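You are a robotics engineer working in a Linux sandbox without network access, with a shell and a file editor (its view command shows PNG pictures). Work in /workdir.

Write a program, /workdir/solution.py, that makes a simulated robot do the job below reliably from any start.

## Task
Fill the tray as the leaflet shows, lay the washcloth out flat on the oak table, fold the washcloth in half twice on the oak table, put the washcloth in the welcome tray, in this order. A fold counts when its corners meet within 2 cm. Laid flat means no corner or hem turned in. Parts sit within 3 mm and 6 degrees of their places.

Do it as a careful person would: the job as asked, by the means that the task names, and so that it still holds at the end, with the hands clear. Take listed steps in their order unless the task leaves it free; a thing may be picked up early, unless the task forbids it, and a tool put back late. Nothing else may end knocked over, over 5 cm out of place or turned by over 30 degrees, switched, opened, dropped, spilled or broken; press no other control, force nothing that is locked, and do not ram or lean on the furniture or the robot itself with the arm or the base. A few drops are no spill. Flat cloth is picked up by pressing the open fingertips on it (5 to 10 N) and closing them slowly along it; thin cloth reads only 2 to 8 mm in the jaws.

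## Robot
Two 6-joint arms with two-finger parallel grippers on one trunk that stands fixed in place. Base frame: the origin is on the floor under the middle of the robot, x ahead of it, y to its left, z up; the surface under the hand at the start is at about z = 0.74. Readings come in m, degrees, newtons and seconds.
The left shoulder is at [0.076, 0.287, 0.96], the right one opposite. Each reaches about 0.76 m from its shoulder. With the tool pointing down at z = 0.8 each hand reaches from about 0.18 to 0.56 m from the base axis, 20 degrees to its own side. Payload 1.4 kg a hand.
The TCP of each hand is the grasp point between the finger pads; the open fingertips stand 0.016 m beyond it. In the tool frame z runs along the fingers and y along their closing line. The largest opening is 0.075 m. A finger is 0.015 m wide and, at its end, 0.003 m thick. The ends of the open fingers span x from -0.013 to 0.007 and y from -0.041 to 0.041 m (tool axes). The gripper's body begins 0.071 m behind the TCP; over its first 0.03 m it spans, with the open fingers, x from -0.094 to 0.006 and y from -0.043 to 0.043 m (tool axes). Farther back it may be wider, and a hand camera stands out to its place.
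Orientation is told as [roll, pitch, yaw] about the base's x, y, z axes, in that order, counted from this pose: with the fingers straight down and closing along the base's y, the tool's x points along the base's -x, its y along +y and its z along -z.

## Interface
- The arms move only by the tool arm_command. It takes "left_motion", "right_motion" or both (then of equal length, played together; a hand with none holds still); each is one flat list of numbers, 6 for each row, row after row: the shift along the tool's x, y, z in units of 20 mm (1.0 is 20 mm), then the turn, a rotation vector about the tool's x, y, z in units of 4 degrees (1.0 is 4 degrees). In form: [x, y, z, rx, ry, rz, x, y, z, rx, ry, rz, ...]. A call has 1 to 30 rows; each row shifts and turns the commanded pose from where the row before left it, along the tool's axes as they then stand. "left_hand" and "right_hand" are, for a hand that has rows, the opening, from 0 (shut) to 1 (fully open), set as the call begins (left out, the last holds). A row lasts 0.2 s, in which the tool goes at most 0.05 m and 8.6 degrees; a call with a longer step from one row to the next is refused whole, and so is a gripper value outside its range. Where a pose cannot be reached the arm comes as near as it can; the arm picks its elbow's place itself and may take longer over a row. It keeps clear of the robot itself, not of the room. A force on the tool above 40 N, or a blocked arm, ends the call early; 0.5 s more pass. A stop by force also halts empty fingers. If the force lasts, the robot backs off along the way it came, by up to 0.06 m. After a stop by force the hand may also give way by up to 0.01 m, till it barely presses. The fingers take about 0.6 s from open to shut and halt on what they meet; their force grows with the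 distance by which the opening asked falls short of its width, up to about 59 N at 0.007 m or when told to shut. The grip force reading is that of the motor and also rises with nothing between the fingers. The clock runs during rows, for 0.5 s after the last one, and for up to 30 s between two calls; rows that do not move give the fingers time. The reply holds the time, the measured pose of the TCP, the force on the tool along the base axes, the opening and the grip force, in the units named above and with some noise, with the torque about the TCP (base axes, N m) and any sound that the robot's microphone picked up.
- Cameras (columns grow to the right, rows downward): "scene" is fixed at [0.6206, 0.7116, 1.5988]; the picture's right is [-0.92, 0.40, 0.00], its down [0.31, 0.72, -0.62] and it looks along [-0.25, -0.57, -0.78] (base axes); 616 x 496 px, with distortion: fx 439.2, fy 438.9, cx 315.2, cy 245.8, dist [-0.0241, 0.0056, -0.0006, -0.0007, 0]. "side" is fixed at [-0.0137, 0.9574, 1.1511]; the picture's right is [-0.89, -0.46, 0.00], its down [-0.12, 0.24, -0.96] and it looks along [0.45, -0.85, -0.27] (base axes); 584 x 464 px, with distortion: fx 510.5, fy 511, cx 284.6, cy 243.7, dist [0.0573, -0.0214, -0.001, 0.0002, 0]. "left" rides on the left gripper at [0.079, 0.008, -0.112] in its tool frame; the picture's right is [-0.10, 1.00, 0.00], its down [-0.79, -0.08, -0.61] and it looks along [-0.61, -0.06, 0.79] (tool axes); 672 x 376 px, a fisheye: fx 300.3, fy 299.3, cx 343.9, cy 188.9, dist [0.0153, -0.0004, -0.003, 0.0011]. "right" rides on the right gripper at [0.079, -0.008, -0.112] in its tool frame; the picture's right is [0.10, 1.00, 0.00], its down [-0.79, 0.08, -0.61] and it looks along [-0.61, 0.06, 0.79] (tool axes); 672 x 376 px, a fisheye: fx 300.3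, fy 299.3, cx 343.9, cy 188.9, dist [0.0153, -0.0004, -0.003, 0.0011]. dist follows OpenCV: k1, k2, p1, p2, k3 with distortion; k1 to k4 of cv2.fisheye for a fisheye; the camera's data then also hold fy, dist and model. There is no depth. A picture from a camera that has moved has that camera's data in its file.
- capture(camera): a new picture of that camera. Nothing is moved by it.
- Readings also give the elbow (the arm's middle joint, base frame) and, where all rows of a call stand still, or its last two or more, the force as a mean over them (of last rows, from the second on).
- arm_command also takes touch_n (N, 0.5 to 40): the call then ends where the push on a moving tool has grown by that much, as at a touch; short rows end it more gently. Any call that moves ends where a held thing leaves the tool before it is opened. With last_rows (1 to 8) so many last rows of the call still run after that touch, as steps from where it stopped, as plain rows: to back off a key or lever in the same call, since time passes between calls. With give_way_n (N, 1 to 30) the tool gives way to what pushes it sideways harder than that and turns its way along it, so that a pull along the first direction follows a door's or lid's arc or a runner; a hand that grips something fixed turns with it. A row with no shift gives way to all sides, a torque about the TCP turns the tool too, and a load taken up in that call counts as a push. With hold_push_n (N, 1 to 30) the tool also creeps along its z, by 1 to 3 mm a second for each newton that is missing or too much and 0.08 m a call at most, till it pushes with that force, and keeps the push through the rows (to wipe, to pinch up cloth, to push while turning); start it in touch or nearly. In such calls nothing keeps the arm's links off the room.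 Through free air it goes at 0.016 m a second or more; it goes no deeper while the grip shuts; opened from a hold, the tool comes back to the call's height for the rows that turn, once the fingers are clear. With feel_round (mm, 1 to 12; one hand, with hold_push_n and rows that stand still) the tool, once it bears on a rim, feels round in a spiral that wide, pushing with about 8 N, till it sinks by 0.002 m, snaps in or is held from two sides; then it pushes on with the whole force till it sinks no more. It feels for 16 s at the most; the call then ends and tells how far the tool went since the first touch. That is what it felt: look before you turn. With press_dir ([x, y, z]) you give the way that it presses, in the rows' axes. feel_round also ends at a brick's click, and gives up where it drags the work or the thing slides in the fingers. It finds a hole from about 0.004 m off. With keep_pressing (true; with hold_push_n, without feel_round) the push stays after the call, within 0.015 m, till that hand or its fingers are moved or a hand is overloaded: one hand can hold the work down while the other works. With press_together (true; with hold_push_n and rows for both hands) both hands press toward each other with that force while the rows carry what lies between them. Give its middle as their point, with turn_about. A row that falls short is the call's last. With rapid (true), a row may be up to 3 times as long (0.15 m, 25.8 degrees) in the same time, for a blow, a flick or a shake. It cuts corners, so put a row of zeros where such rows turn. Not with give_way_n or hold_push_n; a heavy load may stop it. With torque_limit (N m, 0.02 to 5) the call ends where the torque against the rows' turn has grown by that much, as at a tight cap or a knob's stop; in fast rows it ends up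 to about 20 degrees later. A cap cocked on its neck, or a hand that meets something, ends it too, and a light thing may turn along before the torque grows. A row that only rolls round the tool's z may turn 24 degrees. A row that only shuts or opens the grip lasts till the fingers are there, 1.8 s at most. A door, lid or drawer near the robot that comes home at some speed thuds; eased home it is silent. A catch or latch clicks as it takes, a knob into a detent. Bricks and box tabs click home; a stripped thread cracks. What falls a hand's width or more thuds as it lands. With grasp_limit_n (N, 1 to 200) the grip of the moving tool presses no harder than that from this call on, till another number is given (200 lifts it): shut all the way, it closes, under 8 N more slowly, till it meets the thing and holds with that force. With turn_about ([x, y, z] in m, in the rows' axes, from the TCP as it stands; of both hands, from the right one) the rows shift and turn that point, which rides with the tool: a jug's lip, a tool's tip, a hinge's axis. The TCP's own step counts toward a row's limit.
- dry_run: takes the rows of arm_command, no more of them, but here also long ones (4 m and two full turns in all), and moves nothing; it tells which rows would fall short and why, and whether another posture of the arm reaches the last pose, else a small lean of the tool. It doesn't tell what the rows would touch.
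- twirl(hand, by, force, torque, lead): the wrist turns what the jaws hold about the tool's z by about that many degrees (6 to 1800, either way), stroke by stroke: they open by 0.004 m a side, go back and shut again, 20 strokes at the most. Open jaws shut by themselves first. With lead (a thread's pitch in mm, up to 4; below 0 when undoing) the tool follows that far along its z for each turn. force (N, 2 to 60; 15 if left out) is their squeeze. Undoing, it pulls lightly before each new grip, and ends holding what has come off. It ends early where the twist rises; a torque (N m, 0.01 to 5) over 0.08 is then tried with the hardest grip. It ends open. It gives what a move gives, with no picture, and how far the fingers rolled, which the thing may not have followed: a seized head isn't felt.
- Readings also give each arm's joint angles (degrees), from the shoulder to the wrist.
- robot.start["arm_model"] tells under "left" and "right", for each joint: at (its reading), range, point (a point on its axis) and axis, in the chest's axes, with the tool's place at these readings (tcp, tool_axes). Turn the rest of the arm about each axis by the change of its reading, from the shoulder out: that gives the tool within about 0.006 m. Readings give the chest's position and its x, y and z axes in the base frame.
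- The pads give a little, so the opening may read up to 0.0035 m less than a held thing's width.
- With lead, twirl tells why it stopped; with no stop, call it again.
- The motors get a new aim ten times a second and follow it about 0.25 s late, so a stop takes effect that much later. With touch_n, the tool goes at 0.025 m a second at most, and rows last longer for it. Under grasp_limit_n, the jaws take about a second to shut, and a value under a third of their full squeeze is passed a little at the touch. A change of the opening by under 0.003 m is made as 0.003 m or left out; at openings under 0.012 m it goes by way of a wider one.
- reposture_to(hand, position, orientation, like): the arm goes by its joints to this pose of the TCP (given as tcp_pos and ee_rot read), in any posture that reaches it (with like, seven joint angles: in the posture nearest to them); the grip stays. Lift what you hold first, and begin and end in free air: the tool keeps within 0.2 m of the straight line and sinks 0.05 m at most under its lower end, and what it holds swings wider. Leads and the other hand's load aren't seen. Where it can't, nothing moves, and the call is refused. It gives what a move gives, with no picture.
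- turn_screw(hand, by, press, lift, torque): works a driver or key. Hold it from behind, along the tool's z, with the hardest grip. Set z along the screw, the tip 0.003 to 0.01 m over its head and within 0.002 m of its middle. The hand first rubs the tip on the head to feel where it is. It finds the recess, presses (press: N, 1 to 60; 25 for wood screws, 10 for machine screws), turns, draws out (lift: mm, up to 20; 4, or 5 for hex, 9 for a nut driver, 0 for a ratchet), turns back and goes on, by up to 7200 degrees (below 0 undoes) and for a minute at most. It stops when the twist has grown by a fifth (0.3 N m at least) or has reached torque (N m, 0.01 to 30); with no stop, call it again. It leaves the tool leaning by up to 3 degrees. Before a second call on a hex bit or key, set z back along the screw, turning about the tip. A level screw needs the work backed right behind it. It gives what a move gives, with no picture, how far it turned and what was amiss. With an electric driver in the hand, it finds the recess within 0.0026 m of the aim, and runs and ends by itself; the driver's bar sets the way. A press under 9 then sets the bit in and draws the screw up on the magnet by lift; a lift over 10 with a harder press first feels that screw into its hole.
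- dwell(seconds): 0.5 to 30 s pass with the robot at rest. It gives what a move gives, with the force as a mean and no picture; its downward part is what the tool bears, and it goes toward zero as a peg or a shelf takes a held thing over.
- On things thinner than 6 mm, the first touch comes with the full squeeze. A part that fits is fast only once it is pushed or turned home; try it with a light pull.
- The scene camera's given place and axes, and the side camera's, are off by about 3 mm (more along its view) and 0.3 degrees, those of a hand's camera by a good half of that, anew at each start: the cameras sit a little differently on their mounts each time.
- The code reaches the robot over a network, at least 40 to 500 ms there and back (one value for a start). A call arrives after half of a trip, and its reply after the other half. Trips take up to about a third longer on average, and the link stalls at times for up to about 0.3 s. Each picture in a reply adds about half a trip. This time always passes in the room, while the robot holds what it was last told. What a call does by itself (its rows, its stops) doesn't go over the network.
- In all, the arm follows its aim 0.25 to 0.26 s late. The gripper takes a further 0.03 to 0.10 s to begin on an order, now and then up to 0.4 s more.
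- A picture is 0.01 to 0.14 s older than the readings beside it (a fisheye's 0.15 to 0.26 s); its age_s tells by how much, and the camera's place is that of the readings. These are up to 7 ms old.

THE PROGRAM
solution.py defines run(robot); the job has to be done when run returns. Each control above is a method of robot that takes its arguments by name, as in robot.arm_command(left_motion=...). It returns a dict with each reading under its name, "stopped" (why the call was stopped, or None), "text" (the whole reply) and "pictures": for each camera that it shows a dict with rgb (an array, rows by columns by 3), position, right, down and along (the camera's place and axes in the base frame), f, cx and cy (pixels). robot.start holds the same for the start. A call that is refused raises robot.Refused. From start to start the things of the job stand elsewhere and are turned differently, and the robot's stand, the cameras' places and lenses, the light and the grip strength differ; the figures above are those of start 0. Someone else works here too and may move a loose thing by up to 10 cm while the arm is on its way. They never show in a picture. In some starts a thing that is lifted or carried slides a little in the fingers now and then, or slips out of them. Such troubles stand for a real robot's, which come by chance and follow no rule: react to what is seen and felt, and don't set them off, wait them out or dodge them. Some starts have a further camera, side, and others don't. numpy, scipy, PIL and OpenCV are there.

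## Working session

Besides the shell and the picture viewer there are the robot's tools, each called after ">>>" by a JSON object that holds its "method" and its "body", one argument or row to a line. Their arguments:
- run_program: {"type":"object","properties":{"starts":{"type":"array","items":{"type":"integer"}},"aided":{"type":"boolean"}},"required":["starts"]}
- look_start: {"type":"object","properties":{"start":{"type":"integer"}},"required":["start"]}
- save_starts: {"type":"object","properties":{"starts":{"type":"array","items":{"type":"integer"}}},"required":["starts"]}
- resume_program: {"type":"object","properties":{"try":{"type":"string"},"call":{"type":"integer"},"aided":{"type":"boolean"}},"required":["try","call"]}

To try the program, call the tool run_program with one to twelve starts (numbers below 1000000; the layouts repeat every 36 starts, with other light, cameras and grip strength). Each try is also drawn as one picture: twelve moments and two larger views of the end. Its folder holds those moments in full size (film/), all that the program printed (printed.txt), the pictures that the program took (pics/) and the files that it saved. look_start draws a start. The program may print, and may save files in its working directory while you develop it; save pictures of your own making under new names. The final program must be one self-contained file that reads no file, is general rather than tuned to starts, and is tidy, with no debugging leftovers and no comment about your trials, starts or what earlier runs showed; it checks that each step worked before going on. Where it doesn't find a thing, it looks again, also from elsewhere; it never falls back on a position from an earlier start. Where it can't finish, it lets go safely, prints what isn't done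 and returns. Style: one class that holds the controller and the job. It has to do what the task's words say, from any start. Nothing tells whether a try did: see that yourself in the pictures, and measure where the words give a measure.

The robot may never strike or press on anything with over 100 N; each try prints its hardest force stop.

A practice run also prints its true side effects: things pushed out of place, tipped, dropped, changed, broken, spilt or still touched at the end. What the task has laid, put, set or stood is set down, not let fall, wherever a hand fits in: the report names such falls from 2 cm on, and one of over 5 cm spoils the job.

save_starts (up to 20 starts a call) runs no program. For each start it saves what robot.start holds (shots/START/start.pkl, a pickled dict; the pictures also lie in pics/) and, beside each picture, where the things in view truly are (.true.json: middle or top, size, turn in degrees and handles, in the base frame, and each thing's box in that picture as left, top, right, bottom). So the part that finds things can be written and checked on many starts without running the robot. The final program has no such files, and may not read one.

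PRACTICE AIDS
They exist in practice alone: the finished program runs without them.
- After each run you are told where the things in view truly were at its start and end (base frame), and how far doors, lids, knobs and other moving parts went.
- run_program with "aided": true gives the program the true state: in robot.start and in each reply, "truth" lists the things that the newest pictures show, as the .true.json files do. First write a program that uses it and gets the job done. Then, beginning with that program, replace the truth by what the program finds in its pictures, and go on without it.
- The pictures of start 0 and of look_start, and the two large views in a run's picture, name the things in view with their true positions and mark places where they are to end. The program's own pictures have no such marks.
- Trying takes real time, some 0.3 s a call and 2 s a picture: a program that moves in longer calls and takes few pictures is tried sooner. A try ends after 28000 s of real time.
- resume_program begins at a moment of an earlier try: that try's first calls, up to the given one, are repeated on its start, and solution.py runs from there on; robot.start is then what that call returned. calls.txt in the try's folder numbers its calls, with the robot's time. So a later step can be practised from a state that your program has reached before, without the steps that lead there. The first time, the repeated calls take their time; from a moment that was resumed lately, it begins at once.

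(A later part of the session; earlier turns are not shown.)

```bash
cd /workdir/dev; cat src/d_plan.py; cat exp/all.py; cat devtools.py | head -120
```

```text
    # ------------------------------------------------------------------ keeping clear

    def body(self, hand, q, width):
        """Centres and radii of balls that cover the hand and the arm at these joint readings."""
        place, axes = self.true_pose(hand, q)
        shoulder, elbow, end, wrist = self.chain(hand, q)[2]
        finger = FINGER + [0, width / 2, 0]
        local = np.concatenate([finger, finger * [1, -1, 1], BALLS[:, :3]])
        points = place[..., None, :] + local @ np.swapaxes(axes, -1, -2)
        links = np.stack([elbow + share * (end - elbow) for share in (0, 0.25, 0.5, 0.75, 1)], -2)
        return np.concatenate([points, links], -2), np.r_[np.zeros(2 * len(finger)), BALLS[:, 3], np.full(5, 0.045)]

    def ground(self, points):
        """Distance from points to the table and the tray."""
        height = points[..., 2] - TABLE
        if self.tray is None:
            return height
        local = self.tray_local(points)
        solid = np.maximum((abs(local[..., :2]) - TRAY_HALF).max(-1), height - TRAY_TOP)
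        bay = np.maximum((abs(local[..., :2] - (BAY[0], 0)) - BAY[1:]).max(-1), BAY_FLOOR - height)
        return np.minimum(height, np.maximum(solid, -bay))

    def gap(self, points, skip=()):
        """Distance from points to the things that are known to stand on the table."""
        gaps = np.ones(points.shape[:-1])
        for name, thing in self.things.items():
            for x, y, radius, top in thing["posts"] * (name not in skip):
                gaps = np.minimum(gaps, np.maximum(np.hypot(points[..., 0] - x, points[..., 1] - y) - radius, points[..., 2] - top))
        return gaps

    def trunk(self, hand, q, points, other):
        """Distance from the points of an arm's body to the robot's plate and pole and to both upper arms, the other in this posture."""
        x, y, z = np.moveaxis(points, -1, 0)
        beyond = np.stack([x, abs(y), z], -1) - PLATE
        gaps = np.minimum(size(np.clip(beyond, 0, None)) + np.minimum(beyond.max(-1), 0), np.hypot(x, y) - 0.01)
        own = self.upper_arm(hand, q, points)
        own[..., -5:] = 1
        return np.minimum(np.minimum(gaps, own), self.upper_arm(OTHER[hand], other, points) - 0.035)

    def upper_arm(self, hand, q, points):
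        """Distance from points to an arm's base and upper arm."""
        shoulder, elbow = (joint[..., None, :] for joint in self.chain(hand, q)[2][:2])
        along = np.clip(((points - shoulder) * unit(elbow - shoulder)).sum(-1, keepdims=True), 0, self.arm[hand]["upper"])
        base = self.arm[hand]["base"]
        return np.minimum(size(points - shoulder - along * unit(elbow - shoulder)) - 0.035,
                          np.maximum(size(points[..., :2] - base[:2]) - 0.06, points[..., 2] - base[2] - 0.02))

    def room(self, hand, q, width=None, skip=(), low=False):
        """Free distance round an arm at these joint readings; below zero where it touches or cannot go.

        Unless low, it has to keep above everything that may stand on the table.
        """
        points, radii = self.body(hand, q, self.width(hand) if width is None else width)
        if low:
            ground = self.ground(points)
            gaps = np.where((radii == 0) & (ground > 0), 1, ground)
        else:
            gaps = points[..., 2] - TABLE - CLUTTER
        gaps = np.minimum(gaps, self.gap(points, skip))
        gaps = np.minimum(gaps, self.backdrop + 0.25 * (points[..., 2] - TABLE) - points[..., 0])
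        other = OTHER[hand]
        posture = self.rest(other) if "arm" in skip else self.joints(other)
        room = (np.minimum(gaps, self.trunk(hand, q, points, posture) - GUARD) - radii).min(-1)
        if "arm" not in skip:
            room = np.minimum(room, self.apart((points, radii), self.body(other, posture, self.width(other))) - 0.05)
        for shunned in self.shunned[hand]:
            room = np.where(abs(q - shunned)[..., :5].max(-1) < 0.1, -1, room)
        return np.minimum(room, (self.slack(hand, q) - 1.5) / 100)

    @staticmethod
    def apart(one, other):
        """Least distance between two bodies."""
        coarse = np.r_[1, 9, 16, 24, 30, 32, 36, 38:49]
        spans = size(one[0][..., coarse, None, :] - other[0][..., None, coarse, :])
        return (spans - one[1][coarse, None] - other[1][coarse]).min((-1, -2))

    def route(self, hand, goal, step=0.04, below=0.0, skip=()):
        """A free joint track to a posture, arching over what is in the way; None if there is none."""
        start = self.solve(hand, *self.aim[hand])
        share = np.linspace(0, 1, 41)[:, None]
        arch = np.sin(np.pi * share) ** 0.7
        for rise, fold, swing in itertools.product((0, 0.12, 0.25, 0.4, 0.6), (0, -0.3, 0.3), (0, -0.4)):
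            track = start + share * (goal - start) + arch * [swing, -rise, fold, 0, 0, 0]
            room = self.room(hand, track, skip=skip)
            place, axes = self.true_pose(hand, track)
            if below:
                room = np.minimum(room, place[:, 2] - below - TABLE - CLUTTER + 0.01)
            if room[-1] > -0.005 and room.min() >= min(0.02, room[0] - 0.002, room[-1] - 0.002):
                rows = np.r_[0, np.cumsum(self.strides(place, axes, step, min(7.5, 250 * step)) + 1e-6)]
                return self.resample(np.linspace(0, rows[-1], int(rows[-1]) + 2)[1:], rows, track)
        return None

    def travel(self, hand, goal, grip=None, **options):
        """Take an arm to a posture through free air; the other one makes way unless it is at work."""
        track = self.route(hand, goal, **options)
        if track is None and OTHER[hand] not in self.busy:
            self.park(OTHER[hand])
            track = self.route(hand, goal, **options)
        if track is None:
            raise RuntimeError(f"no free way for the {hand} arm")
        if self.play({hand: track}, None if grip is None else {hand: grip}):
            raise RuntimeError(f"the {hand} arm was stopped on its way")

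    def rest(self, hand):
        """The posture in which an arm is out of the way."""
        side = self.arm[hand]["side"]
        return self.solve(hand, np.array([0.25, -0.5 * side, 1.02]), facing(-45 * side, -10))

    def park(self, hand):
        """Take an arm out of the way; the other one goes first if it bars the way and is free."""
        if np.allclose(self.joints(hand), self.rest(hand), atol=0.1):
            return
        for arm in [hand] + [OTHER[hand], hand] * (OTHER[hand] not in self.busy):
            track = self.route(arm, self.rest(arm))
            if track is not None and not self.play({arm: track}) and arm == hand:
                return
        raise RuntimeError(f"the {hand} arm cannot get out of the way")

    # ------------------------------------------------------------------ choosing where to look from

    def vantage(self, hand, points, distance, slant, unlike, differ, count=2500):
        """A posture whose camera shows the points from about this far and this many degrees off the vertical.

        unlike holds earlier views to differ from, by a chord of directions. Returns its cost, the posture and the share of the points shown.
        """
        points = np.asarray(points, float).reshape(-1, 3)
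        middle, dice = points.mean(0), self.dice
        offset, facing_axes = self.mount[hand]
        lens = dict(self.robot.start["pictures"][hand], place=np.zeros(3), axes=np.eye(3))
        free = cv2.erode(np.pad(self.free_pixels(hand, JAW).astype(np.uint8), 1), np.ones((25, 25), np.uint8))[1:-1, 1:-1]
        pixels = dice.permutation(np.argwhere(free[::4, ::4]))[:count, ::-1] * 4.0
        out = heading(middle - self.arm[hand]["base"])
        tilt = facing(out, dice.uniform(-60, 25, count), dice.uniform(-35, 35, count))
        axes = tilt @ turn(dice.uniform(-2, 2, count)[:, None] * UP)
        sight = ((axes @ facing_axes) @ self.rays(lens, pixels)[..., None])[..., 0]
        far = dice.uniform(0.85, 1.5, count)
        q = self.joints_for(hand, middle - sight * (distance * far)[:, None] - axes @ offset, axes)
        cost = abs(np.degrees(np.arccos(-sight[:, 2])) - slant) / 40 + abs(np.log(far)) * 1.5
        cost += abs(q - self.joints(hand)).max(1) * 0.1
        for view in unlike:
            cost += np.clip(1 - size(sight - unit(middle - view["place"])) / differ, 0, 1) * differ / 0.6
            if view["camera"] == hand:
                cost += 0.5 * np.clip(1 - abs(q[:, 5] - view["q"][5]), 0, 1)
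        usable = self.slack(hand, q) > 4
        if not usable.any():
            return np.inf, None, 0.0
        q, cost = q[usable], cost[usable]
        place, axes = self.camera_pose(hand, *self.true_pose(hand, q))
        shown = self.sample(free, self.project(dict(lens, place=place[:, None], axes=axes), points)).mean(1)
        cost += 4 * (1 - shown)
        order = np.argsort(cost)[:300]
        line = middle + unit(place[order] - middle)[:, None] * np.arange(0.04, 0.2, 0.015)[:, None]
        blocked = self.gap(line)
        if OTHER[hand] in self.busy:
            balls, radii = self.body(OTHER[hand], self.joints(OTHER[hand]), self.width(OTHER[hand]))
            blocked = np.minimum(blocked, (size(line[..., None, :] - balls) - radii).min(-1))
        cost[order] += 1.5 * ramp(blocked.min(1), 0.015, 0)
        order = order[self.room(hand, q[order], JAW, skip=["arm"] * (OTHER[hand] not in self.busy)) > 0.02]
        order = order[np.argsort(cost[order])]
        return (cost[order[0]], q[order[0]], shown[order[0]]) if len(order) else (np.inf, None, 0.0)

    def observe(self, hands, points, distance, slant=0.0, unlike=(), differ=0.6):
        """Take the better placed of these hands to where its camera shows the points, and look; None if neither can."""
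        for _ in range(3):
            options = {hand: self.vantage(hand, points, distance, slant, unlike, differ) for hand in hands if hand not in self.busy}
            hand = min(options, key=lambda hand: options[hand][0] + 0.2 * (hand != self.last_moved))
            _, q, shown = options[hand]
            if shown < 0.3:
                break
            if OTHER[hand] not in self.busy:
                self.park(OTHER[hand])
            try:
                self.travel(hand, q, JAW)
                return self.look(hand)
            except RuntimeError:
                self.shunned[hand].append(q)
        return None

    @staticmethod
    def patch(middle, half, z=TABLE):
        """Points that span a level square or rectangle."""
        return spot(middle, z) + np.array(list(itertools.product((-1, 0, 1), (-1, 0, 1), [0]))) * spot(np.ones(2) * half, 0)

    def find_tray(self):
        """Rough pose of the tray, from the first pictures or else from a look round."""
        views = [self.view_of(name, picture) for name, picture in self.robot.start["pictures"].items() if name != "side"]
        views.sort(key=lambda view: view["camera"] != "scene")
        for view in views:
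            self.tray = self.spot_tray(view)
            if self.tray is not None:
                return
        for hand, y in (("right", -0.25), ("left", 0.1), ("right", -0.45)):
            view = self.observe([hand], self.patch((0.45, y), 0.2), 0.45, 15)
            self.tray = view and self.spot_tray(view)
            if self.tray is not None:
                return
        raise RuntimeError("the tray is not to be seen")

    def get_bearings(self):
        """Look at the tray from many postures of each arm, to learn where it is and how the arms err."""
        self.find_tray()
        self.backdrop = self.tray[0] + 0.34
        views = []
        for hand in ("right", "left"):
            fitted = []
            for attempt in range(12):
                outline = self.tray_points([[x, y, TRAY_TOP] for x in (-0.14, 0, 0.14) for y in (-0.1, 0, 0.1)])
                view = self.observe([hand], outline, (0.3, 0.22)[attempt % 2], (20, 35, 10)[attempt % 3], fitted)
                if view is None:
                    continue
                if not self.sightings:
                    rough = self.spot_tray(view)
                    self.tray = self.tray if rough is None else rough
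                if self.learn_from(view, 3 if fitted else 7) is not None:
                    self.calibrate()
                    fitted.append(view)
                if len(fitted) == 6:
                    break
            else:
                raise RuntimeError(f"the {hand} camera cannot make out the tray")
            views += fitted
        return [self.view_of(view["camera"], view) for view in views]
def experiment(H):
    H.patience = 8
    H.work()
import pickle, time, traceback, copy
NAMES = {'yellow flask': 'monoi flask', 'pink flask': 'lotion flask', 'blue flask': 'bath salts flask', 'vase': 'bud vase', 'flower': 'tiare flower', 'soap': 'guest soap', 'block': 'flower block'}
HALF = {'vase': .024, 'flower': .0335, 'soap': .012, 'block': .014}


def view_truth(H, name):
    T = H.spy.log[-1].get("truth") or {}
    if NAMES[name] in T and "welcome tray" in H.spy.truth:
        t = H.spy.truth["welcome tray"]
        return H.tray_points((np.array(T[NAMES[name]]["centre"]) - spot(t["centre"], TABLE)) @ turn([0, 0, np.radians(t["yaw"] + 90)]))



RESUME = None


class Spy:
    """Development only: logs every call."""

    def __init__(self, robot):
        self.inner, self.start, self.log, self.calls = robot, robot.start, [], 0
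        self.truth = {}
        self.note(robot.start)

    def note(self, reply):
        fresh = {t["name"] + (" top" if "top" in t else ""): t for t in reply.get("truth") or []}
        self.truth.update(fresh)
        return fresh

    def __getattr__(self, name):
        def call(**args):
            self.calls += 1
            try:
                reply = getattr(self.inner, name)(**args)
            except Exception as error:
                self.log.append(dict(n=self.calls, kind=name, args=args, error=str(error)))
                raise
            self.log.append(dict(n=self.calls, kind=name, args=args, truth=self.note(reply),
                                 reply={k: v for k, v in reply.items() if k not in ("pictures", "truth", "arm_model")}))
            return reply
        call.__name__ = name
        return self.inner.Refused if name == "Refused" else call


class Dev(Housekeeper):
    def __init__(self, robot):
        spy = Spy(robot)
        self.spy, self.tag = spy, ""
        self.notes = open("notes.txt", "w")
        self.first_truth = robot.start.get("truth")
        super().__init__(spy)

    def say(self, *what):
        text = " ".join(np.array2string(w, precision=4, suppress_small=True, max_line_width=200) if isinstance(w, np.ndarray)
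                        else f"{w:.4g}" if isinstance(w, float) else str(w) for w in what)
        print(f"[{self.spy.calls} t={self.now['t']:.0f}]", text, file=self.notes, flush=True)

    def look(self, camera):
        view = super().look(camera)
        self.spy.log[-1].update(tag=self.tag, flaw={h: f.copy() for h, f in self.flaw.items()}, width=view.get("width"),
                                tray=None if self.tray is None else np.array(self.tray), camera=camera, mind=self.mind())
        view["n"] = self.spy.calls
        return view

    def mind(self):
        return copy.deepcopy({k: v for k, v in self.__dict__.items() if k in ("things", "seated", "load", "busy", "tray", "site", "edge")})

    def take(self, plan):
        self.tag = "take " + plan["name"]
        return super().take(plan)

    def insert(self, plan):
        self.tag = "seat " + plan["name"]
        return super().insert(plan)

    def set_down(self, plan, **k):
        self.tag = "lay " + plan["name"]
        return super().set_down(plan, **k)

    def flatten(self):
        self.tag = "flatten"
        return super().flatten()

    def survey(self):
        self.tag = "survey"
        super().survey()
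        self.say("missing", [n for n in PARTS if n not in self.things])

    def stow(self):
        print("folded", spread_of(self)[-1], "t", round(self.now["t"]), end=" ")
        self.tag = "stow"
        super().stow()
        print("stowed", spread_of(self)[-1], end=" ")

    def clear_site(self):
        self.look("scene")
        print("parts", *[self.true_offset(n).astype(int) for n in ORDER], "t", round(self.now["t"]), end=" ")
        self.tag = "clear"
        return super().clear_site()

    def tidy_up(self):
        self.tag = "tidy"
        return super().tidy_up()

    def fold_over(self, *a):
        self.tag = "fold1"
        return super().fold_over(*a)

    def fold_across(self, *a):
        self.tag = "fold2"
        return super().fold_across(*a)

    def true_offset(self, name):
        """truth: centre of a part from its seat, mm, and tilt"""
        T = self.spy.truth
        if NAMES[name] not in T: return None
        t = T["welcome tray"]
        c = (np.array(T[NAMES[name]]["centre"]) - spot(t["centre"], TABLE)) @ turn([0, 0, np.radians(t["yaw"] + 90)])
        return np.r_[(c - PARTS[name]["seat"] - HALF.get(name, .039) * UP) * 1000, T[NAMES[name]]["tilt"]].round()
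```

```bash
cd /workdir/dev; sed -n 120,200p devtools.py; grep -n "" ../runs/042_start30/notes.txt | awk -F: '$1>0' | tail -75 | cut -c1-190
```

```text
    def sink(self, hand, depth):
        before = self.true_offset(self.load["name"]) if self.load and self.tag[:4] == "seat" else None
        super().sink(hand, depth)
        if before is not None: self.say("   true", before, "->", self.true_offset(self.load["name"]))

    def search(self, name):
        self.tag = "search " + name
        self.say("search", name)
        return super().search(name)

    def track(self, view, name, *a):
        was = self.things[name]["place"]
        ok = super().track(view, name, *a)
        t = view_truth(self, name)
        self.say("  track", name, ok, ((self.things[name]["place"] - was) * 1000).round(1), "err", None if t is None else ((self.things[name]["place"] + self.things[name]["axes"][:, 2] * HALF.get(name, 0.039) - t) * 1000).round(1))
        return ok

    def check_load(self, *views):
        was = dict(self.load)
        ok = super().check_load(*views)
        self.say("  load", len(views), ((self.load["place"] - was["place"]) * 1000).round(1), np.degrees(twist(self.load["axes"] @ was["axes"].T)).round(1), "w", self.width(was["hand"]) * 1000, "" if ok else "POOR")
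        return ok

    def play(self, tracks, grip=None, **options):
        mind, first = self.mind(), len(self.spy.log)
        result = super().play(tracks, grip, **options)
        self.spy.log[first].update(mind=mind)
        self.spy.log[-1].update(tag=self.tag, aim=dict(self.aim), pose={h: self.pose(h) for h in HANDS})
        return result

    def own(self, p):
        T = [t for t in self.first_truth if t["name"] == "welcome tray" and "top" in t][0]["top"]
        return self.tray_points(np.array(p, float) - [T[0] + 0.047, T[1], TABLE])

    def corners(self, camera="scene"):
        self.look(camera)
        return self.own(self.spy.truth["washcloth"]["own_corners"])

    def report(self, what, outline=None, *more):
        C = self.corners()
        if outline is not None:
            self.spy.log[-1].update(outline=outline, cloth_views=[v["n"] for v in self.cloth_views])
        self.spy.log[-1].update(report=what, corners=C)
        self.say(what, *more, "open", self.spy.truth["washcloth"]["lies_open"], "area", "" if outline is None else enclosed(outline) / CLOTH ** 2,
                 ((C - [0, 0, TABLE]) * 1000).round().astype(int).tolist())

    def state(self, hand, what=""):
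        p, R = self.pose(hand)
        self.say(what, hand, "pos", p, "aim-read", (self.aim[hand][0] - self.reading(hand)[0]) * 1000, "F", np.array(self.now[hand + "_ft_force"]),
                 "w", self.width(hand) * 1000, "gf", self.now[hand + "_grip_force"], self.now["stopped"])

    def dump(self):
        state = {k: v for k, v in self.__dict__.items() if k not in ("robot", "spy", "notes", "now")}
        pickle.dump(dict(log=self.spy.log, state=state, start={k: v for k, v in self.spy.start.items()}), open("log.pkl", "wb"))
        print("cpu", round(time.process_time()), "MB", __import__("resource").getrusage(0).ru_maxrss // 1024, "t", self.now["t"], "calls", self.spy.calls)

    def restore(self, run, call):
        old = pickle.load(open(f"/workdir/runs/{run}/log.pkl", "rb"))
        self.spy.start = old["start"]
        self.spy.truth = {}
        for key in ("arm", "mount", "flaw", "tray", "sightings", "first_truth", "oak", "backdrop"):
            if key in old["state"]:
                setattr(self, key, old["state"][key])
        self.__dict__.update([e for e in old["log"] if e["n"] <= call + 1 and "mind" in e][-1]["mind"] if "oak" in old["state"] else {})
        self.aim = dict([e for e in old["log"] if e["n"] <= call and "aim" in e][-1]["aim"])
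        self.spy.log = [dict(e, kind="old " + e["kind"]) for e in old["log"] if e["n"] <= call]


def run(robot):
    if RESUME:
        first, now = pickle.load(open(f"/workdir/runs/{RESUME[0]}/log.pkl", "rb"))["start"], robot.start

        class Shim:
            start = first

            def __getattr__(self, name):
                return getattr(robot, name)
        keeper = Dev(Shim())
        keeper.now = now
        keeper.restore(*RESUME)
184:[597 t=1154] tip again True [ 1.0635 -7.7641  2.    ]
185:[597 t=1154] tip again True [-0.4841  0.1691  2.    ]
186:[601 t=1163] pinched [4.4, 4.3]
187:[604 t=1169] taut 0.2394
188:[617 t=1202] seen 0.02507 open 0.94 area 0.9156 [[282, -71, 12], [572, -75, 8], [563, 222, 3], [279, 210, 7]]
189:[626 t=1221] smooth True
190:[635 t=1246] seen 0.01471 open 0.99 area 0.9718 [[272, -78, 5], [565, -79, 8], [566, 219, 3], [271, 217, 6]]
191:[643 t=1267] pinched [3.7, 4.9]
192:[644 t=1267] pinched open 0.93 area  [[288, -78, 13], [555, -79, 8], [557, 218, 3], [288, 219, 13]]
193:[649 t=1274] bottom layer left (np.float64(-0.0004999999999999801), np.float64(0.005500000000000033))
194:[650 t=1274] bottom layer right (np.float64(-0.001499999999999981), np.float64(0.0005000000000000278))
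195:[651 t=1274] short open 0.52 area  [[474, -68, 23], [524, -78, 9], [526, 219, 3], [480, 227, 28]]
196:[653 t=1276] over open 0.51 area  [[487, -73, 11], [522, -78, 9], [526, 219, 3], [496, 225, 17]]
197:[662 t=1298] fold1 [150.4705 303.5374] 1 open 0.51 area 0.4852 [[521, -73, 16], [523, -78, 9], [526, 219, 3], [525, 223, 19]]
198:[668 t=1313] pinched [7.5]
199:[669 t=1313] pinched open 0.47 area  [[525, -66, 22], [518, -79, 6], [528, 200, 3], [526, 203, 19]]
200:[674 t=1320] over open 0.24 area  [[525, 176, 39], [503, 141, 50], [528, 201, 3], [529, 204, 15]]
201:[679 t=1329] fold2 [148.579  160.6365] 2 open 0.28 area 0.2544 [[528, 225, 11], [532, 215, 19], [527, 205, 3], [528, 208, 8]]
202:[686 t=1344] before [155.9313 159.3894] 0.3264 2.374 open 0.28 area 0.2613 [[648, 221, 11], [650, 210, 19], [643, 201, 3], [645, 204, 8]]
203:[692 t=1357] pinched [12.6]
204:[693 t=1357] pinched right -25 -0.04493 0.299 open 0.21 area  [[642, 214, 12], [646, 203, 19], [639, 193, 3], [641, 197, 8]]
205:[695 t=1364] in [ 1. -2.  0.] open 0.19 area  [[570, -115, 17], [573, -123, 23], [563, -129, 9], [564, -132, 14]]
206:[704 t=1378] stowed [156.8858 151.3124] -0.005419 -8.418 open 0.26 area 0.2494 [[577, -118, 16], [580, -126, 23], [568, -132, 9], [570, -135, 14]]
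207:[707 t=1382]   track block True [-0.5 -0.6  0. ] err [ 1.3  1.3 -0. ]
208:[707 t=1382] block [ -51.3694 -457.398     0.4352] -1.361
209:[709 t=1386]   track block True [3. 1. 0.] err [ 4.3  2.3 -0. ]
210:[711 t=1387]   track block True [-1.2  0.5  0. ] err [ 3.   2.8 -0. ]
211:[719 t=1399]   load 1 [-0.6  0.6  0.5] [ 0.  -0.6 -0.3] w 43.2
212:[726 t=1408]   track block True [-0.8  1.2  0. ] err [-0.5  2.5 -0.4]
213:[728 t=1411]   track block True [ 0.9 -2.4  0. ] err [ 0.4  0.1 -0.4]
214:[728 t=1411] block [ 0.4129 -0.135   0.    ] 2.918
215:[736 t=1425] inspect yellow flask 0 [-0.0814 -1.4182 -1.0394] 2.008
216:[736 t=1425] search yellow flask
217:[742 t=1438] plan yellow flask False right 5.705 pitch -20 yaw -73.63
218:[744 t=1444]   track yellow flask True [1.1 1.7 0. ] err [ 3.4  1.8 -1. ]
219:[746 t=1445]   track yellow flask True [-1.1  1.3  0. ] err [ 1.9  3.6 -1. ]
220:[754 t=1457]   load 1 [-0.2 -0.2 -0.3] [-0.1  0.2 -0.1] w 28.6
221:[761 t=1466]   track yellow flask False [0. 0. 0.] err [ -2.3  16.6 -10. ]
222:[761 t=1466] plan yellow flask True right 1.916 pitch -50.11 yaw -2.336
223:[763 t=1469]   track yellow flask False [0. 0. 0.] err [13.7 30.5  0. ]
224:[763 t=1469] search yellow flask
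225:[767 t=1478] plan yellow flask True right 3.322 pitch -60.17 yaw -2.327
226:[769 t=1484]   track yellow flask True [1.3 0.6 0. ] err [ 2.6  1.5 -0.9]
227:[771 t=1486]   track yellow flask True [-0.4 -0.5  0. ] err [ 2.3  1.4 -0.9]
228:[779 t=1501]   load 1 [-1.4 -2.3 -1.2] [ 0.3  0.2 -0.3] w 27.7
229:[783 t=1508]   load 1 [ 0.7 -0.  -0.6] [ 0.   0.5 -0.1] w 27.5
230:[784 t=1509]    miss [2.0195 1.2946 2.8988]
231:[785 t=1511]    miss [ 1.2373 -0.1996 -1.9697]
232:[786 t=1512]    miss [ 0.5131 -0.1679  1.0329]
233:[787 t=1513]    true [ 4.  2. 15. 17.] -> [ 9.  1.  6. 16.]
234:[788 t=1513] insert yellow flask 0 at [ 3.519  -0.5239 -5.49  ] 1.008 0.4794
235:[789 t=1515]    true [ 9.  1.  6. 16.] -> [ 9.  3.  5. 19.]
236:[790 t=1516]    true [ 9.  3.  5. 19.] -> [10.  3.  5. 20.]
237:[790 t=1516] left 0.0066
238:[800 t=1532] inspect pink flask 0.7832 [-0.3501  0.0655  1.5136] 1.862
239:[804 t=1540] inspect blue flask 0.7504 [-1.1277  0.1174  1.6802] 0.04813
240:[808 t=1547] inspect flower 0.8066 [0.2994 1.6765 0.0537] 6.591
241:[808 t=1547] plan flower True right 0.4755 pitch -18.42 yaw 39.85
242:[810 t=1552]   track flower True [3.1 0.8 0. ] err [1.5 0.8 0.3]
243:[812 t=1553]   track flower True [-0.1  0.   0. ] err [1.4 0.8 0.3]
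244:[820 t=1563]   load 1 [-0.  -0.6 -0.2] [ 0.4 -0.  -0.1] w 38.9
245:[824 t=1571]   load 1 [ 0.7 -0.  -0.2] [ 0.1  0.3 -0. ] w 38.9
246:[827 t=1574]   load 2 [-0.9 -0.1  2.3] [ 0.3  1.1 -0.1] w 38.9
247:[828 t=1576]    miss [-1.5097  1.9536 -4.736 ]
248:[829 t=1577]    miss [1.3221 0.7018 4.514 ]
249:[830 t=1578]    miss [0.9343 0.2268 0.0254]
250:[831 t=1580]    miss [ 0.3453  1.1723 -0.5974]
251:[832 t=1581]    miss [-1.8442 -0.6651 -1.9706]
252:[833 t=1582]    true [ 1.  1. 42.  1.] -> [ 1.  2. 24.  1.]
253:[834 t=1582] insert flower 0 at [  1.1434   0.862  -11.5157] 0.6436 0.8753
254:[835 t=1585]    true [ 1.  2. 24.  1.] -> [2. 2. 1. 1.]
255:[835 t=1585] left -0.0003525
256:[844 t=1602] inspect flower 0.5909 [ 0.308   0.4246 -0.0332] 0.995
257:[848 t=1608] inspect soap 0.7164 [ 8.4728 -2.3908  2.4239] 1.052
258:[848 t=1608] no plan soap
```

```bash
cd /workdir/dev; grep -n "" ../runs/042_start30/notes.txt | sed -n 95,186p | cut -c1-200; sed -n 200,240p devtools.py
```

```text
95:[257 t=421]    miss [-0.1918 -0.5255 -0.48  ]
96:[258 t=423]    true [ 1. -2. 14.  0.] -> [ 1. -1.  3.  0.]
97:[259 t=423] insert soap 0 at [-1.0147  1.5378 -6.3796] 0.1444 1
98:[260 t=424]    true [ 1. -1.  3.  0.] -> [ 1. -1.  3.  0.]
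99:[261 t=425]    true [ 1. -1.  3.  0.] -> [ 1. -1.  3.  0.]
100:[261 t=425] left 0.002403
101:[269 t=436]   track block True [-8.9  4.4  0. ] err [-5.8  2.4 -0.4]
102:[271 t=437]   track block True [ 0.3 -0.1  0. ] err [-5.5  2.3 -0.4]
103:[271 t=437] block [-65.5252 254.6025  -0.4352] -0.7643
104:[273 t=442]   track block True [ 3.2 -1.7  0. ] err [-2.3  0.6 -0.4]
105:[275 t=444]   track block True [0.6 0.1 0. ] err [-1.7  0.6 -0.4]
106:[283 t=456]   load 1 [-0.5 -0.   0.1] [-0.  -0.1  0.2] w 43.2
107:[290 t=464]   track block True [-0.5 -1.2  0. ] err [ 0.6  2.3 -0. ]
108:[292 t=467]   track block True [-1.5  0.8  0. ] err [-0.9  3.  -0. ]
109:[292 t=467] block [-1.0809 -0.2214  0.    ] -1.369
110:[297 t=474] seen inf open 0.33 area 0.3108 [[428, 110, 3], [449, 4, 3], [464, -60, 31], [304, 66, 3]]
111:[297 t=474] hems 2.9/3.3 4.2/3.9 6.7/99.0 7.0/99.0 7.1/3.3 7.2/99.0
112:[297 t=474] spread -1 [295.  56. -47. -60.] [464. -92. 122.  15.]
113:[301 t=481] tip again True [0.2436 5.2816 2.    ]
114:[301 t=481] tip again True [-0.4677  1.433   2.    ]
115:[305 t=488] pinched [3.6, 6.1]
116:[311 t=499] taut 0.2685
117:[328 t=548] seen 0.0146 open 0.99 area 0.9619 [[578, 174, 3], [531, -119, 3], [246, -73, 3], [288, 211, 4]]
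118:[337 t=569] smooth True
119:[344 t=588] seen 0.008448 open 1 area 0.9911 [[573, 173, 3], [529, -116, 3], [237, -79, 3], [279, 215, 4]]
120:[344 t=588] hems 1.5/4.2 2.5/5.8 3.2/8.3 4.3/1.2 11.3/5.5 11.4/2.7
121:[344 t=588] spread 1 [558. 172.  22.  30.] [ 523. -115.  -50.  -45.]
122:[348 t=597] tip again True [3.5262 0.6872 2.    ]
123:[348 t=597] tip again True [-0.622  -0.6778  2.    ]
124:[352 t=605] pinched [4.4, 9.7]
125:[363 t=621] taut 0.4243
126:[378 t=656] seen inf open 0.42 area 0.4006 [[583, 268, 19], [346, 333, 2], [332, 180, 3], [316, 356, 23]]
127:[378 t=656] hems 3.4/5.7 3.7/10.9 4.7/99.0 5.6/99.0 5.6/2.8 6.8/3.5
128:[378 t=656] tumble [0.305  0.1969 0.744 ]
129:[384 t=668] pinched [6.5]
130:[391 t=685] seen inf open 0.31 area 0.2976 [[529, 108, 3], [400, 142, 3], [365, 185, 13], [440, 234, 3]]
131:[391 t=685] hems 5.2/99.0 5.4/7.0 5.7/5.4 5.9/99.0 6.2/99.0 6.5/4.1
132:[391 t=685] nudge [ 0.0141 -0.123   0.    ]
133:[397 t=699] pinched [8.3]
134:[407 t=724] seen inf open 0.3 area 0.2894 [[541, -5, 3], [416, 34, 3], [389, 83, 10], [475, 113, 3]]
135:[407 t=724] hems 5.5/99.0 6.3/99.0 6.0/6.6 5.8/5.2 7.4/3.6 7.2/99.0
136:[407 t=724] spread 1 [387. 186.  -0. -90.] [531.  -9.  32. -45.]
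137:[411 t=733] tip again True [ -3.5247 -14.2493   2.    ]
138:[411 t=733] tip again True [1.5882 0.6788 2.    ]
139:[415 t=741] pinched [6.3, 8.2]
140:[419 t=748] taut 0.2545
141:[431 t=781] seen inf open 0.63 area 0.6152 [[571, -94, 3], [358, 65, 3], [522, 256, 5], [512, 164, 3]]
142:[431 t=781] hems 3.1/0.8 4.3/1.1 4.0/2.7 6.6/99.0 7.2/4.8 7.3/5.5
143:[431 t=781] spread -1 [508. 256. -76. -45.] [355.  56.   6.  45.]
144:[435 t=789] tip again True [ 0.9836 -2.511   2.    ]
145:[435 t=789] tip again True [-3.7472  6.      2.    ]
146:[439 t=798] pinched [4.3, 3.7]
147:[442 t=804] taut 0.2459
148:[453 t=830] seen 0.03204 open 0.92 area 0.8921 [[570, -82, 6], [281, -59, 3], [291, 212, 20], [576, 215, 3]]
149:[462 t=848] smooth True
150:[471 t=873] seen 0.01378 open 0.98 area 0.9536 [[563, -87, 6], [270, -72, 3], [285, 219, 3], [579, 210, 3]]
151:[479 t=895] pinched [5.1, 4.8]
152:[480 t=895] pinched open 0.96 area  [[552, -89, 6], [285, -74, 16], [301, 218, 14], [569, 207, 3]]
153:[485 t=902] bottom layer left (np.float64(0.0005000000000000208), np.float64(0.0025000000000000295))
154:[486 t=902] bottom layer right (np.float64(-0.001499999999999981), np.float64(0.004500000000000032))
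155:[487 t=902] short open 0.51 area  [[511, -89, 6], [465, -78, 25], [478, 213, 29], [531, 207, 3]]
156:[489 t=905] over open 0.51 area  [[511, -89, 6], [479, -81, 18], [492, 214, 16], [535, 205, 3]]
157:[497 t=923] fold1 [152.0832 300.6972] 1 open 0.51 area 0.4845 [[511, -89, 6], [510, -83, 19], [529, 211, 15], [535, 205, 3]]
158:[504 t=944] pinched [4.1]
159:[505 t=944] pinched open 0.49 area  [[510, -101, 4], [502, -83, 17], [533, 194, 13], [539, 190, 3]]
160:[510 t=951] over open 0.35 area  [[575, 1, 3], [518, 161, 37], [533, 195, 8], [539, 190, 3]]
161:[518 t=970] fold2 [164.1358 256.7894] 0 open 0.37 area 0.3312 [[575, 2, 3], [521, 218, 15], [534, 195, 9], [539, 191, 3]]
162:[524 t=985] seen 0.242 open 0.37 area 0.3411 [[575, 2, 3], [521, 218, 15], [534, 195, 9], [539, 191, 3]]
163:[524 t=985] hems 2.4/1.4 3.5/4.6 4.2/4.6 4.4/3.6 5.6/5.9 5.8/4.0
164:[524 t=985] tumble [ 0.5185 -0.0118  0.744 ]
165:[530 t=1000] pinched [6.6]
166:[540 t=1026] seen inf open 0.3 area 0.2921 [[462, 254, 3], [462, 158, 3], [416, 36, 8], [450, 244, 4]]
167:[540 t=1026] hems 2.8/1.4 4.6/0.9 5.6/3.5 8.2/4.8 9.2/4.8 10.0/0.4
168:[540 t=1026] tumble [0.3532 0.0421 0.744 ]
169:[547 t=1046] pinched [3.7]
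170:[556 t=1064] seen 0.2254 open 0.27 area 0.2756 [[438, 89, 3], [507, 59, 7], [450, 212, 28], [445, 79, 3]]
171:[556 t=1064] hems 4.2/99.0 5.5/6.8 6.5/4.3 6.7/1.5 6.7/6.0 6.9/6.8
172:[556 t=1064] nudge [ 0.    -0.099  0.   ]
173:[562 t=1077] pinched [8.3]
174:[570 t=1090] seen inf open 0.27 area 0.2564 [[434, -7, 2], [507, -44, 4], [447, 106, 32], [444, -10, 3]]
175:[570 t=1090] hems 3.9/5.9 5.6/99.0 5.8/99.0 6.7/99.0 7.1/99.0 7.1/2.6
176:[570 t=1090] spread 1 [413. 146.  19. -90.] [497. -43. -57. -45.]
177:[574 t=1100] tip again True [ 2.5237 -2.759   2.    ]
178:[574 t=1100] tip again True [3.0201 2.6159 2.    ]
179:[578 t=1111] pinched [6.8, 3.7]
180:[582 t=1120] taut 0.2081
181:[592 t=1142] seen 0.1131 open 0.64 area 0.6193 [[291, -33, 3], [580, -42, 8], [624, 164, 7], [403, 208, 14]]
182:[592 t=1142] hems 1.4/6.5 2.6/0.5 3.7/6.0 4.2/11.0 7.2/6.2 9.3/6.4
183:[592 t=1142] spread -1 [391. 207. -72. -45.] [285. -36.  45.  45.]
184:[597 t=1154] tip again True [ 1.0635 -7.7641  2.    ]
185:[597 t=1154] tip again True [-0.4841  0.1691  2.    ]
186:[601 t=1163] pinched [4.4, 4.3]
        keeper.restore(*RESUME)
        keeper.spy.calls = RESUME[1]
    else:
        keeper = Dev(robot)
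    try:
        experiment(keeper)
    except Exception:
        print("\n".join(l for l in traceback.format_exc().splitlines() if not l.startswith("    "))[-500:])
    finally:
        keeper.dump()
```

```bash
cd /workdir/dev; cat t80.py; python3 t80.py 042_start30 "welcome tray" 0.002 1 900 2>&1 | head -20; python3 t80.py 042_start30 "monoi flask" 0.003 260 740 2>&1 | head; cat t63.py; python3 - <<'E'
import pickle
L=pickle.load(open('/workdir/runs/042_start30/log.pkl','rb'))['log']
for e in L:
    r=e.get('reply',{})
    if r.get('stopped'): print(e['n'],e.get('tag'),r['stopped'])
E
```

```text
import sys
from common import *
R=Run(sys.argv[1]); name=sys.argv[2]; last=None
for e in R.log:
    t=(e.get('truth') or {}).get(name)
    if t:
        s=(tuple(np.round(t['centre'],3)),t.get('tilt'),t.get('yaw'))
        if last is None or np.abs(np.array(s[0])-last[0]).max()>float(sys.argv[3]) or abs(s[1]-last[1])>8:
            if int(sys.argv[4])<=e['n']<=int(sys.argv[5]): print(e['n'],e.get('tag',''),list(map(float,s[0])),s[1],s[2], 'w',e['reply'].get('right_gripper_width'),e['reply'].get('left_gripper_width'))
            last=s
1 survey [0.43, -0.225, 0.751] 0 -90.0 w 0.075 0.075
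216 take flower [0.431, -0.223, 0.751] 0 -91.0 w 0.0399 0.075
365 flatten [0.469, -0.207, 0.751] 0 -101.0 w 0.0095 0.0043
367 flatten [0.471, -0.205, 0.751] 0 -102.0 w 0.0604 0.0605
776 take yellow flask [0.472, -0.204, 0.753] 1 -103.0 w 0.0343 0.0746
777 take yellow flask [0.462, -0.207, 0.751] 0 -100.0 w 0.0277 0.0746
789 seat yellow flask [0.464, -0.206, 0.751] 0 -101.0 w 0.0275 0.0746
790 seat yellow flask [0.467, -0.203, 0.751] 0 -102.0 w 0.0275 0.0746
352 flatten [0.555, -0.156, 0.791] 3 -138.0 w 0.0097 0.0044
353 flatten [0.418, -0.11, 1.12] 19 -132.0 w 0.0095 0.0044
354 flatten [0.415, -0.119, 1.12] 19 -132.0 w 0.0095 0.0044
355 flatten [0.415, -0.13, 1.119] 19 -132.0 w 0.0095 0.0044
356 flatten [0.415, -0.139, 1.119] 19 -132.0 w 0.0095 0.0044
357 flatten [0.415, -0.15, 1.12] 19 -132.0 w 0.0095 0.0044
358 flatten [0.414, -0.159, 1.12] 19 -133.0 w 0.0095 0.0044
359 flatten [0.415, -0.17, 1.12] 19 -133.0 w 0.0095 0.0044
360 flatten [0.415, -0.179, 1.12] 20 -133.0 w 0.0095 0.0044
361 flatten [0.411, -0.183, 1.134] 23 -132.0 w 0.0095 0.0044
import sys
from common import *
import job as jb
R=Run(sys.argv[1]); H=R.H
for e in R.log:
    if int(sys.argv[2])<=e['n']<=int(sys.argv[3]) and 'pose' in e and e['kind']=='arm_command':
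        h='right'
        if h+'_motion' not in e['args']: continue
        r=e['reply']; p=np.array(r[h+'_tcp_pos']); a=e['aim'][h][0]
        print(e['n'],'z',(e['pose'][h][0]*1000).round(1),'aim-read',((a-p)*1000).round(1),'F',np.array(r[h+'_ft_force']).round(0),'w',round(r[h+'_gripper_width']*1000,1),r['stopped'] or '')
576 flatten stopped in row 4 (right hand): the force on the tool passed its limit at 40 N (the readings are from after the stop); the commanded pose is now the measured one
```

```bash
cd /workdir/dev; python3 fs1.py 042; python3 fs2.py 042; cat fs2.py; for s in 6 10; do echo == $s; grep -A22 "pinched \[.*,.*\]" ../runs/042_start$s/notes.txt | tail -24 | cut -c1-170; done
```

```text
       pinch tip-corner | held corner-tip w | found-true | over tip-bottom z roll | over corner-tip | final corner-tip | bottom moved | miss
l  10  16 -23 -2 |  -4  19  0 5.3 |   0   3 | -33 -11 17  12 |  -4  16 -5 |  32  15 |   0   1 |  -2   3 19
l  20  -7 -36  0 |  24  33 -2 4.8 | -27   2 | -58 -11 11  15 |  26  17  3 |  58  17 |   0   0 |  -0   6 10
l  27  15 -18  2 |  -1  13 -3 3.1 |  -1   1 | -31  -6 14  18 |  -3  12 -2 |  25   9 |  -1   0 |  -5   3  7
l   3  20 -17 -0 | -15  13 -1 5.0 |   5   2 | -27  -7 15  16 | -17  10 -7 |  24  13 |   1  -0 |  -4   5 18
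l  30   8 -27 -2 |  10  25 -0 5.1 | -15   3 | -52 -10 13   6 |   9  17 -0 |  46  16 |   0   0 |  -6   6 12
l  30  13 -25 -5 |  12  25  1 3.7 | -12   1 | -40 -12 11   9 |  10  18  3 |  39  16 |   0   0 |  -1   4 16
l  32  17 -21 -1 |   0  19 -2 4.8 |  -2   1 | -35  -8  6  15 |  -3  19 -1 |  29  16 |   0   0 |  -7   8 14
l   4  -9 -28 -3 |  20  27  1 4.9 | -21   3 | -50 -10 10  19 |  21  15  1 |  51  15 |   0   0 |   1   5 13
l   6  14 -15 -3 |  -2  15  0 3.6 |  -0   2 | -28  -8 17  17 |  -1  14 -0 |  29  16 |   0   0 |   1   8 13
mean  10 -23 |   5  21 |  -8   2 | -39  -9 |   4  15 |  37  15 |   0   0 |  -3   5
sd  10   6 |  12   6 |  10   1 |  11   2 |  13   3 |  11   2 |   0   0 |   3   2
r  10  12  15 -0 |   0  -8  3 2.3 |  -1  -3 | -21  27 18   5 |   0  -6  3 |  21 -18 |  -1   0 |   2   9  6
r  20   7   1 -1 |   9  -2 -1 3.5 | -12  -5 | -43  20 15  -1 |  10 -13 -3 |  40 -13 |   0   0 |  -3   7 17
r  27  19  20  3 |  -3 -19 -5 3.7 |  -0  -1 | -26  25 20  -6 |  -3 -17 -7 |  33 -11 |  -0  -1 |   7  15 15
r   3  22  21  2 |  -2 -21 -3 5.1 |   3  -1 | -31  25 14  10 |  -3 -19  2 |  36 -20 |  -0  -1 |   5   7  9
r  30   9  15 -1 |   7 -16 -1 4.8 |  -3   1 | -37  27 13  10 |   5 -21 -1 |  36 -21 |   0   0 |  -1   6 13
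r  30  11  15 -3 |   7 -14 -1 4.9 |  -2   2 | -39  24  4   5 |   4 -19 -2 |  38 -19 |   1  -0 |  -2   5  7
r  32  15  19 -6 |  -5 -17 -6 5.0 |   5   3 | -31  24 12   0 | -11 -17 -4 |  31 -17 |   0   0 |   0   7 16
r   4   4   9 -2 |   8  -8  1 5.1 | -11   1 | -48  25 18 -10 |   8 -21 -3 |  59 -19 |   0   0 |  11   7 13
r   6  14  18 -1 |   0 -15 -3 4.6 |  -2  -3 | -35  23 12  -0 |  -2 -15 -2 |  45 -14 |   0   0 |  11   8 14
mean  13  15 |   2 -13 |  -3  -1 | -34  25 |   1 -16 |  38 -17 |  -0  -0 |   3   8
sd   5   6 |   5   6 |   5   2 |   8   2 |   6   4 |  10   3 |   0   0 |   5   3
   NR-FR | tip-FR(flat) | held FR-tip  NR-tip w | found-FL | over tip-FL roll pitch | final FR-tip NR-tip | FL moved | FR-FL NR-FL NL-FL
 10  -7   6 | -34  26  2 |  30 -13 -10  24  -6 -0 7.6 |  -1  -2 | -39 -27 23 -34  37 |  33  40  24  54 |   1  -0 |  -7  13 , -16  27 ,   0   3
 20  -3   7 | -56  25  1 |  45 -18  4  49 -10 19 7.3 | -29   5 | -71 -23 17 -44   8 |  72  24  69  39 |   0   0 |   1   1 ,  -2  16 ,   1   5
 27   7  15 | -42  30  1 |  30 -21 -2  44 -18  9 8.7 | -10   5 | -56 -23 21 -43  11 |  39  20  47  28 |   0   0 | -17  -2 ,  -9   5 ,  -5   4
  3   5   7 | -27  29  1 |  12 -28  0  26 -16 11 6.2 |   5   4 | -34 -18 20 -35  32 |  30  19  29  33 |   0   0 |  -5   1 ,  -5  15 ,   0   7
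 30  -1   6 | -45  29 -1 |  42 -37 -8  33 -20  5 4.1 | -23   3 | -62 -16 17 -42  18 | 113 -169  42  43 |  -0   1 |  51 -185 , -20  26 ,  -5   4
 30  -2   5 | -44  26 -3 |  40 -25 -4  46 -12 12 7.5 | -15   1 | -56 -25 20 -39  26 |  60  39  56  49 |  -1   4 |   5  10 ,   0  20 ,   1   3
 32  -0   7 | -43  22  2 |  33 -23 -4  35 -19 16 8.1 |  -3   0 | -46 -29 17 -44  12 |  45  24  42  38 |  -0   1 |  -1  -6 ,  -4   8 ,  -4   6
  4  11   7 | -48  28 -2 |  37 -16  6  51 -11 24 8.9 | -22   8 | -61 -27 18 -43  12 |  56  26  66  35 |   0   0 |  -5  -1 ,   4   9 ,   3   6
  6  11   8 | -25  31 -4 |  19 -11 -4  31  -8 11 5.6 |   1  -2 | -38 -26 22 -35  30 |  19  26  29  40 |   0   0 | -19  -1 ,  -9  14 ,   1   7
mean   2   8 | -41  27 |  32 -21 |  38 -13 | -11   2 | -52 -24 |  52   5 |  45  40 |  -0   1 |   0 -19 |  -7  15 |  -1   5
sd   6   3 |   9   3 |  10   8 |   9   5 |  11   3 |  12   4 |  27  62 |  15   7 |   0   1 |  19  59 |   7   7 |   3   1
import sys
from common import *
import job as jb
rows=[]
f=lambda v:'%3.0f %3.0f'%tuple(v[:2]); g=lambda v:'%3.0f %3.0f %2.0f'%tuple(v)
print('   NR-FR | tip-FR(flat) | held FR-tip  NR-tip w | found-FL | over tip-FL roll pitch | final FR-tip NR-tip | FL moved | FR-FL NR-FL NL-FL')
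for d in sorted(sum([glob.glob(f'/workdir/runs/{a}_*') for a in sys.argv[1].split(',')],[])):
    if not os.path.exists(d+'/log.pkl'): continue
    R=Run(os.path.basename(d)); H=R.H; L=R.log
    reps=[e for e in L if 'report' in e and e['report']!='short']
    def tip(n,h='left'):
        e=[e for e in L if e['n']<n and 'pose' in e][-1]; p,Rr=e['pose'][h]; return p+.016*Rr[:,2],Rr,e['reply'][h+'_gripper_width']
    for k,e in enumerate(reps):
        if e['tag']=='fold2' and e['report']=='pinched' and k+2<len(reps) and reps[k+1]['report']=='over':
            F=reps[k-1]['corners']; o=np.argsort(F[:,1]); o=np.r_[o[:2][np.argsort(F[o[:2],2])],o[2:][np.argsort(F[o[2:],2])]]
            F=F[o]; le=jb.unit(jb.spot(F[2]-F[0],0)); M=np.array([np.cross(le,jb.UP),le,jb.UP])*1000
            P,O,E=(reps[k+i]['corners'][o] for i in range(3))
            fo=[x['found'] for x in L if e['n']<x['n']<reps[k+1]['n'] and 'found' in x][0]
            t0=tip(e['n']-1)[0]; t1,_,w=tip(e['n']); t2,R2,w2=tip(reps[k+1]['n'])
            r=[M@x for x in (F[1]-F[0],t0-F[0],P[0]-t1,P[1]-t1,fo-O[2] if fo is not None else np.full(3,np.nan),t2-O[2],E[0]-t2,E[1]-t2,E[2]-O[2],E[0]-E[2],E[1]-E[2],E[3]-E[2])]
            rows.append(r)
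            print(f"{R.name.split('start')[1]:>3}",f(r[0]),'|',g(r[1]),'|',g(r[2]),g(r[3]),'%.1f'%(w*1000),'|',f(r[4]),'|',g(r[5]),'%3.0f %3.0f'%tuple(np.degrees(np.arcsin(R2[1::-1,2]))),'|',f(r[6]),f(r[7]),'|',f(r[8]),'|',f(r[9]),',',f(r[10]),',',f(r[11]))
A=np.array(rows)
for nm,fn in (('mean',np.nanmean),('sd',np.nanstd)): print(nm,' | '.join(f(x) for x in fn(A,0)))
== 6
[376 t=654] pinched [4.2, 4.2]
[379 t=660] taut 0.2425
[390 t=692] seen 0.02911 open 0.96 area 0.9295 [[565, -64, 6], [274, -90, 3], [262, 206, 3], [551, 210, 4]]
[399 t=708] smooth True
[408 t=729] seen 0.01322 open 1 area 0.9726 [[560, -70, 6], [264, -97, 3], [249, 201, 3], [547, 219, 3]]
[417 t=754] pinched [3.6, 4.6]
[418 t=754] pinched open 0.95 area  [[548, -74, 7], [279, -92, 14], [262, 201, 17], [531, 222, 3]]
[423 t=760] bottom layer left (np.float64(0.0005000000000000208), np.float64(-0.0004999999999999731))
[424 t=760] bottom layer right (np.float64(0.0005000000000000208), np.float64(0.0025000000000000295))
[425 t=760] short open 0.52 area  [[523, -79, 7], [474, -75, 25], [463, 216, 32], [506, 217, 3]]
[427 t=764] over open 0.5 area  [[527, -77, 7], [490, -72, 17], [476, 221, 20], [506, 217, 3]]
[433 t=775] fold1 [152.4042 305.9361] 1 open 0.51 area 0.4989 [[527, -77, 6], [537, -68, 20], [506, 225, 16], [506, 217, 3]]
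[439 t=784] pinched [5.6]
[440 t=784] pinched open 0.49 area  [[523, -61, 9], [535, -57, 24], [509, 219, 16], [508, 213, 3]]
[445 t=791] over open 0.26 area  [[488, 178, 33], [501, 195, 41], [508, 227, 9], [506, 221, 3]]
[452 t=804] fold2 [157.9349 158.2799] 2 open 0.27 area 0.2548 [[487, 219, 23], [496, 234, 20], [507, 228, 8], [506, 221, 3]]
[460 t=815] before [149.8203 157.2247] 0.3516 7.974 open 0.27 area 0.247 [[489, 223, 23], [498, 238, 20], [509, 232, 8], [508, 225, 3]]
[467 t=832] pinched [13.6]
[468 t=832] pinched right -25 0.06085 0.3263 open 0.22 area  [[491, 209, 25], [500, 225, 20], [511, 220, 8], [509, 213, 3]]
[470 t=838] in [ 2. -2.  0.] open 0.2 area  [[449, -138, 30], [457, -124, 27], [466, -130, 15], [461, -131, 9]]
[479 t=850] stowed [156.6274 154.0773] 0.001549 2.607 open 0.26 area 0.2465 [[446, -150, 30], [454, -135, 26], [463, -141, 15], [458, -142, 9]]
[482 t=852]   track block True [1.  0.5 0. ] err [6.8 6.5 0.3]
[482 t=852] block [1.0118 0.4917 0.    ] -2.471
[490 t=865] inspect flower 0.6413 [0.23   0.6054 0.0404] 4.775
== 10
[398 t=624] seen 0.01243 open 1 area 0.9769 [[516, 188, 3], [527, -107, 3], [235, -125, 4], [222, 171, 3]]
[406 t=643] pinched [5.3, 2.3]
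[407 t=643] pinched open 0.95 area  [[505, 187, 3], [522, -109, 3], [246, -115, 21], [233, 170, 17]]
[412 t=650] bottom layer left (np.float64(-0.001499999999999981), np.float64(-0.001499999999999974))
[413 t=650] bottom layer right (np.float64(-0.0004999999999999801), np.float64(0.0035000000000000304))
[414 t=650] short open 0.51 area  [[504, 188, 3], [522, -108, 3], [486, -93, 34], [456, 188, 29]]
[416 t=652] over open 0.51 area  [[506, 186, 3], [523, -108, 3], [501, -88, 24], [468, 189, 15]]
[424 t=668] fold1 [149.1724 300.9459] 1 open 0.51 area 0.4815 [[506, 187, 3], [522, -108, 3], [523, -99, 9], [504, 190, 22]]
[431 t=685] pinched [3.8]
[432 t=685] pinched open 0.48 area  [[511, 170, 3], [524, -110, 3], [521, -90, 23], [510, 172, 20]]
[432 t=685] TROUBLE the fingers have not caught both layers of the washcloth
[443 t=705] fold2 [146.385  300.5167] 1 open 0.5 area 0.4642 [[511, 170, 3], [527, -116, 3], [520, -110, 9], [510, 172, 20]]
[450 t=726] pinched [7.6]
[451 t=726] pinched open 0.48 area  [[514, 164, 3], [522, -103, 3], [516, -97, 13], [513, 166, 20]]
[456 t=733] over open 0.24 area  [[514, 164, 3], [505, 111, 31], [501, 133, 33], [515, 166, 18]]
[461 t=745] fold2 [159.163  162.9818] 2 open 0.27 area 0.267 [[515, 164, 3], [507, 177, 20], [497, 190, 13], [515, 167, 16]]
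[471 t=768] before [155.8679 159.1123] 0.365 4.56 open 0.27 area 0.2598 [[510, 165, 3], [502, 178, 20], [492, 191, 13], [510, 168, 16]]
[478 t=787] pinched [14.4]
[479 t=787] pinched right -15 0.1084 0.3407 open 0.21 area  [[507, 160, 3], [494, 166, 21], [483, 177, 17], [508, 163, 17]]
[482 t=794] in [ 1. -1.  0.] open 0.2 area  [[406, -197, 9], [395, -194, 27], [383, -188, 23], [408, -198, 21]]
[491 t=806] stowed [157.0244 152.6246] -0.007608 6.698 open 0.25 area 0.2479 [[406, -199, 9], [398, -199, 27], [387, -189, 21], [408, -200, 21]]
[494 t=809]   track block True [-0.6 -1.4  0. ] err [ 0.6  0.2 -0. ]
[494 t=809] block [ -73.6087 -409.4434    0.3751] 0.8648
[496 t=812]   track block True [1.3 1.1 0. ] err [ 1.9  1.4 -0. ]
```

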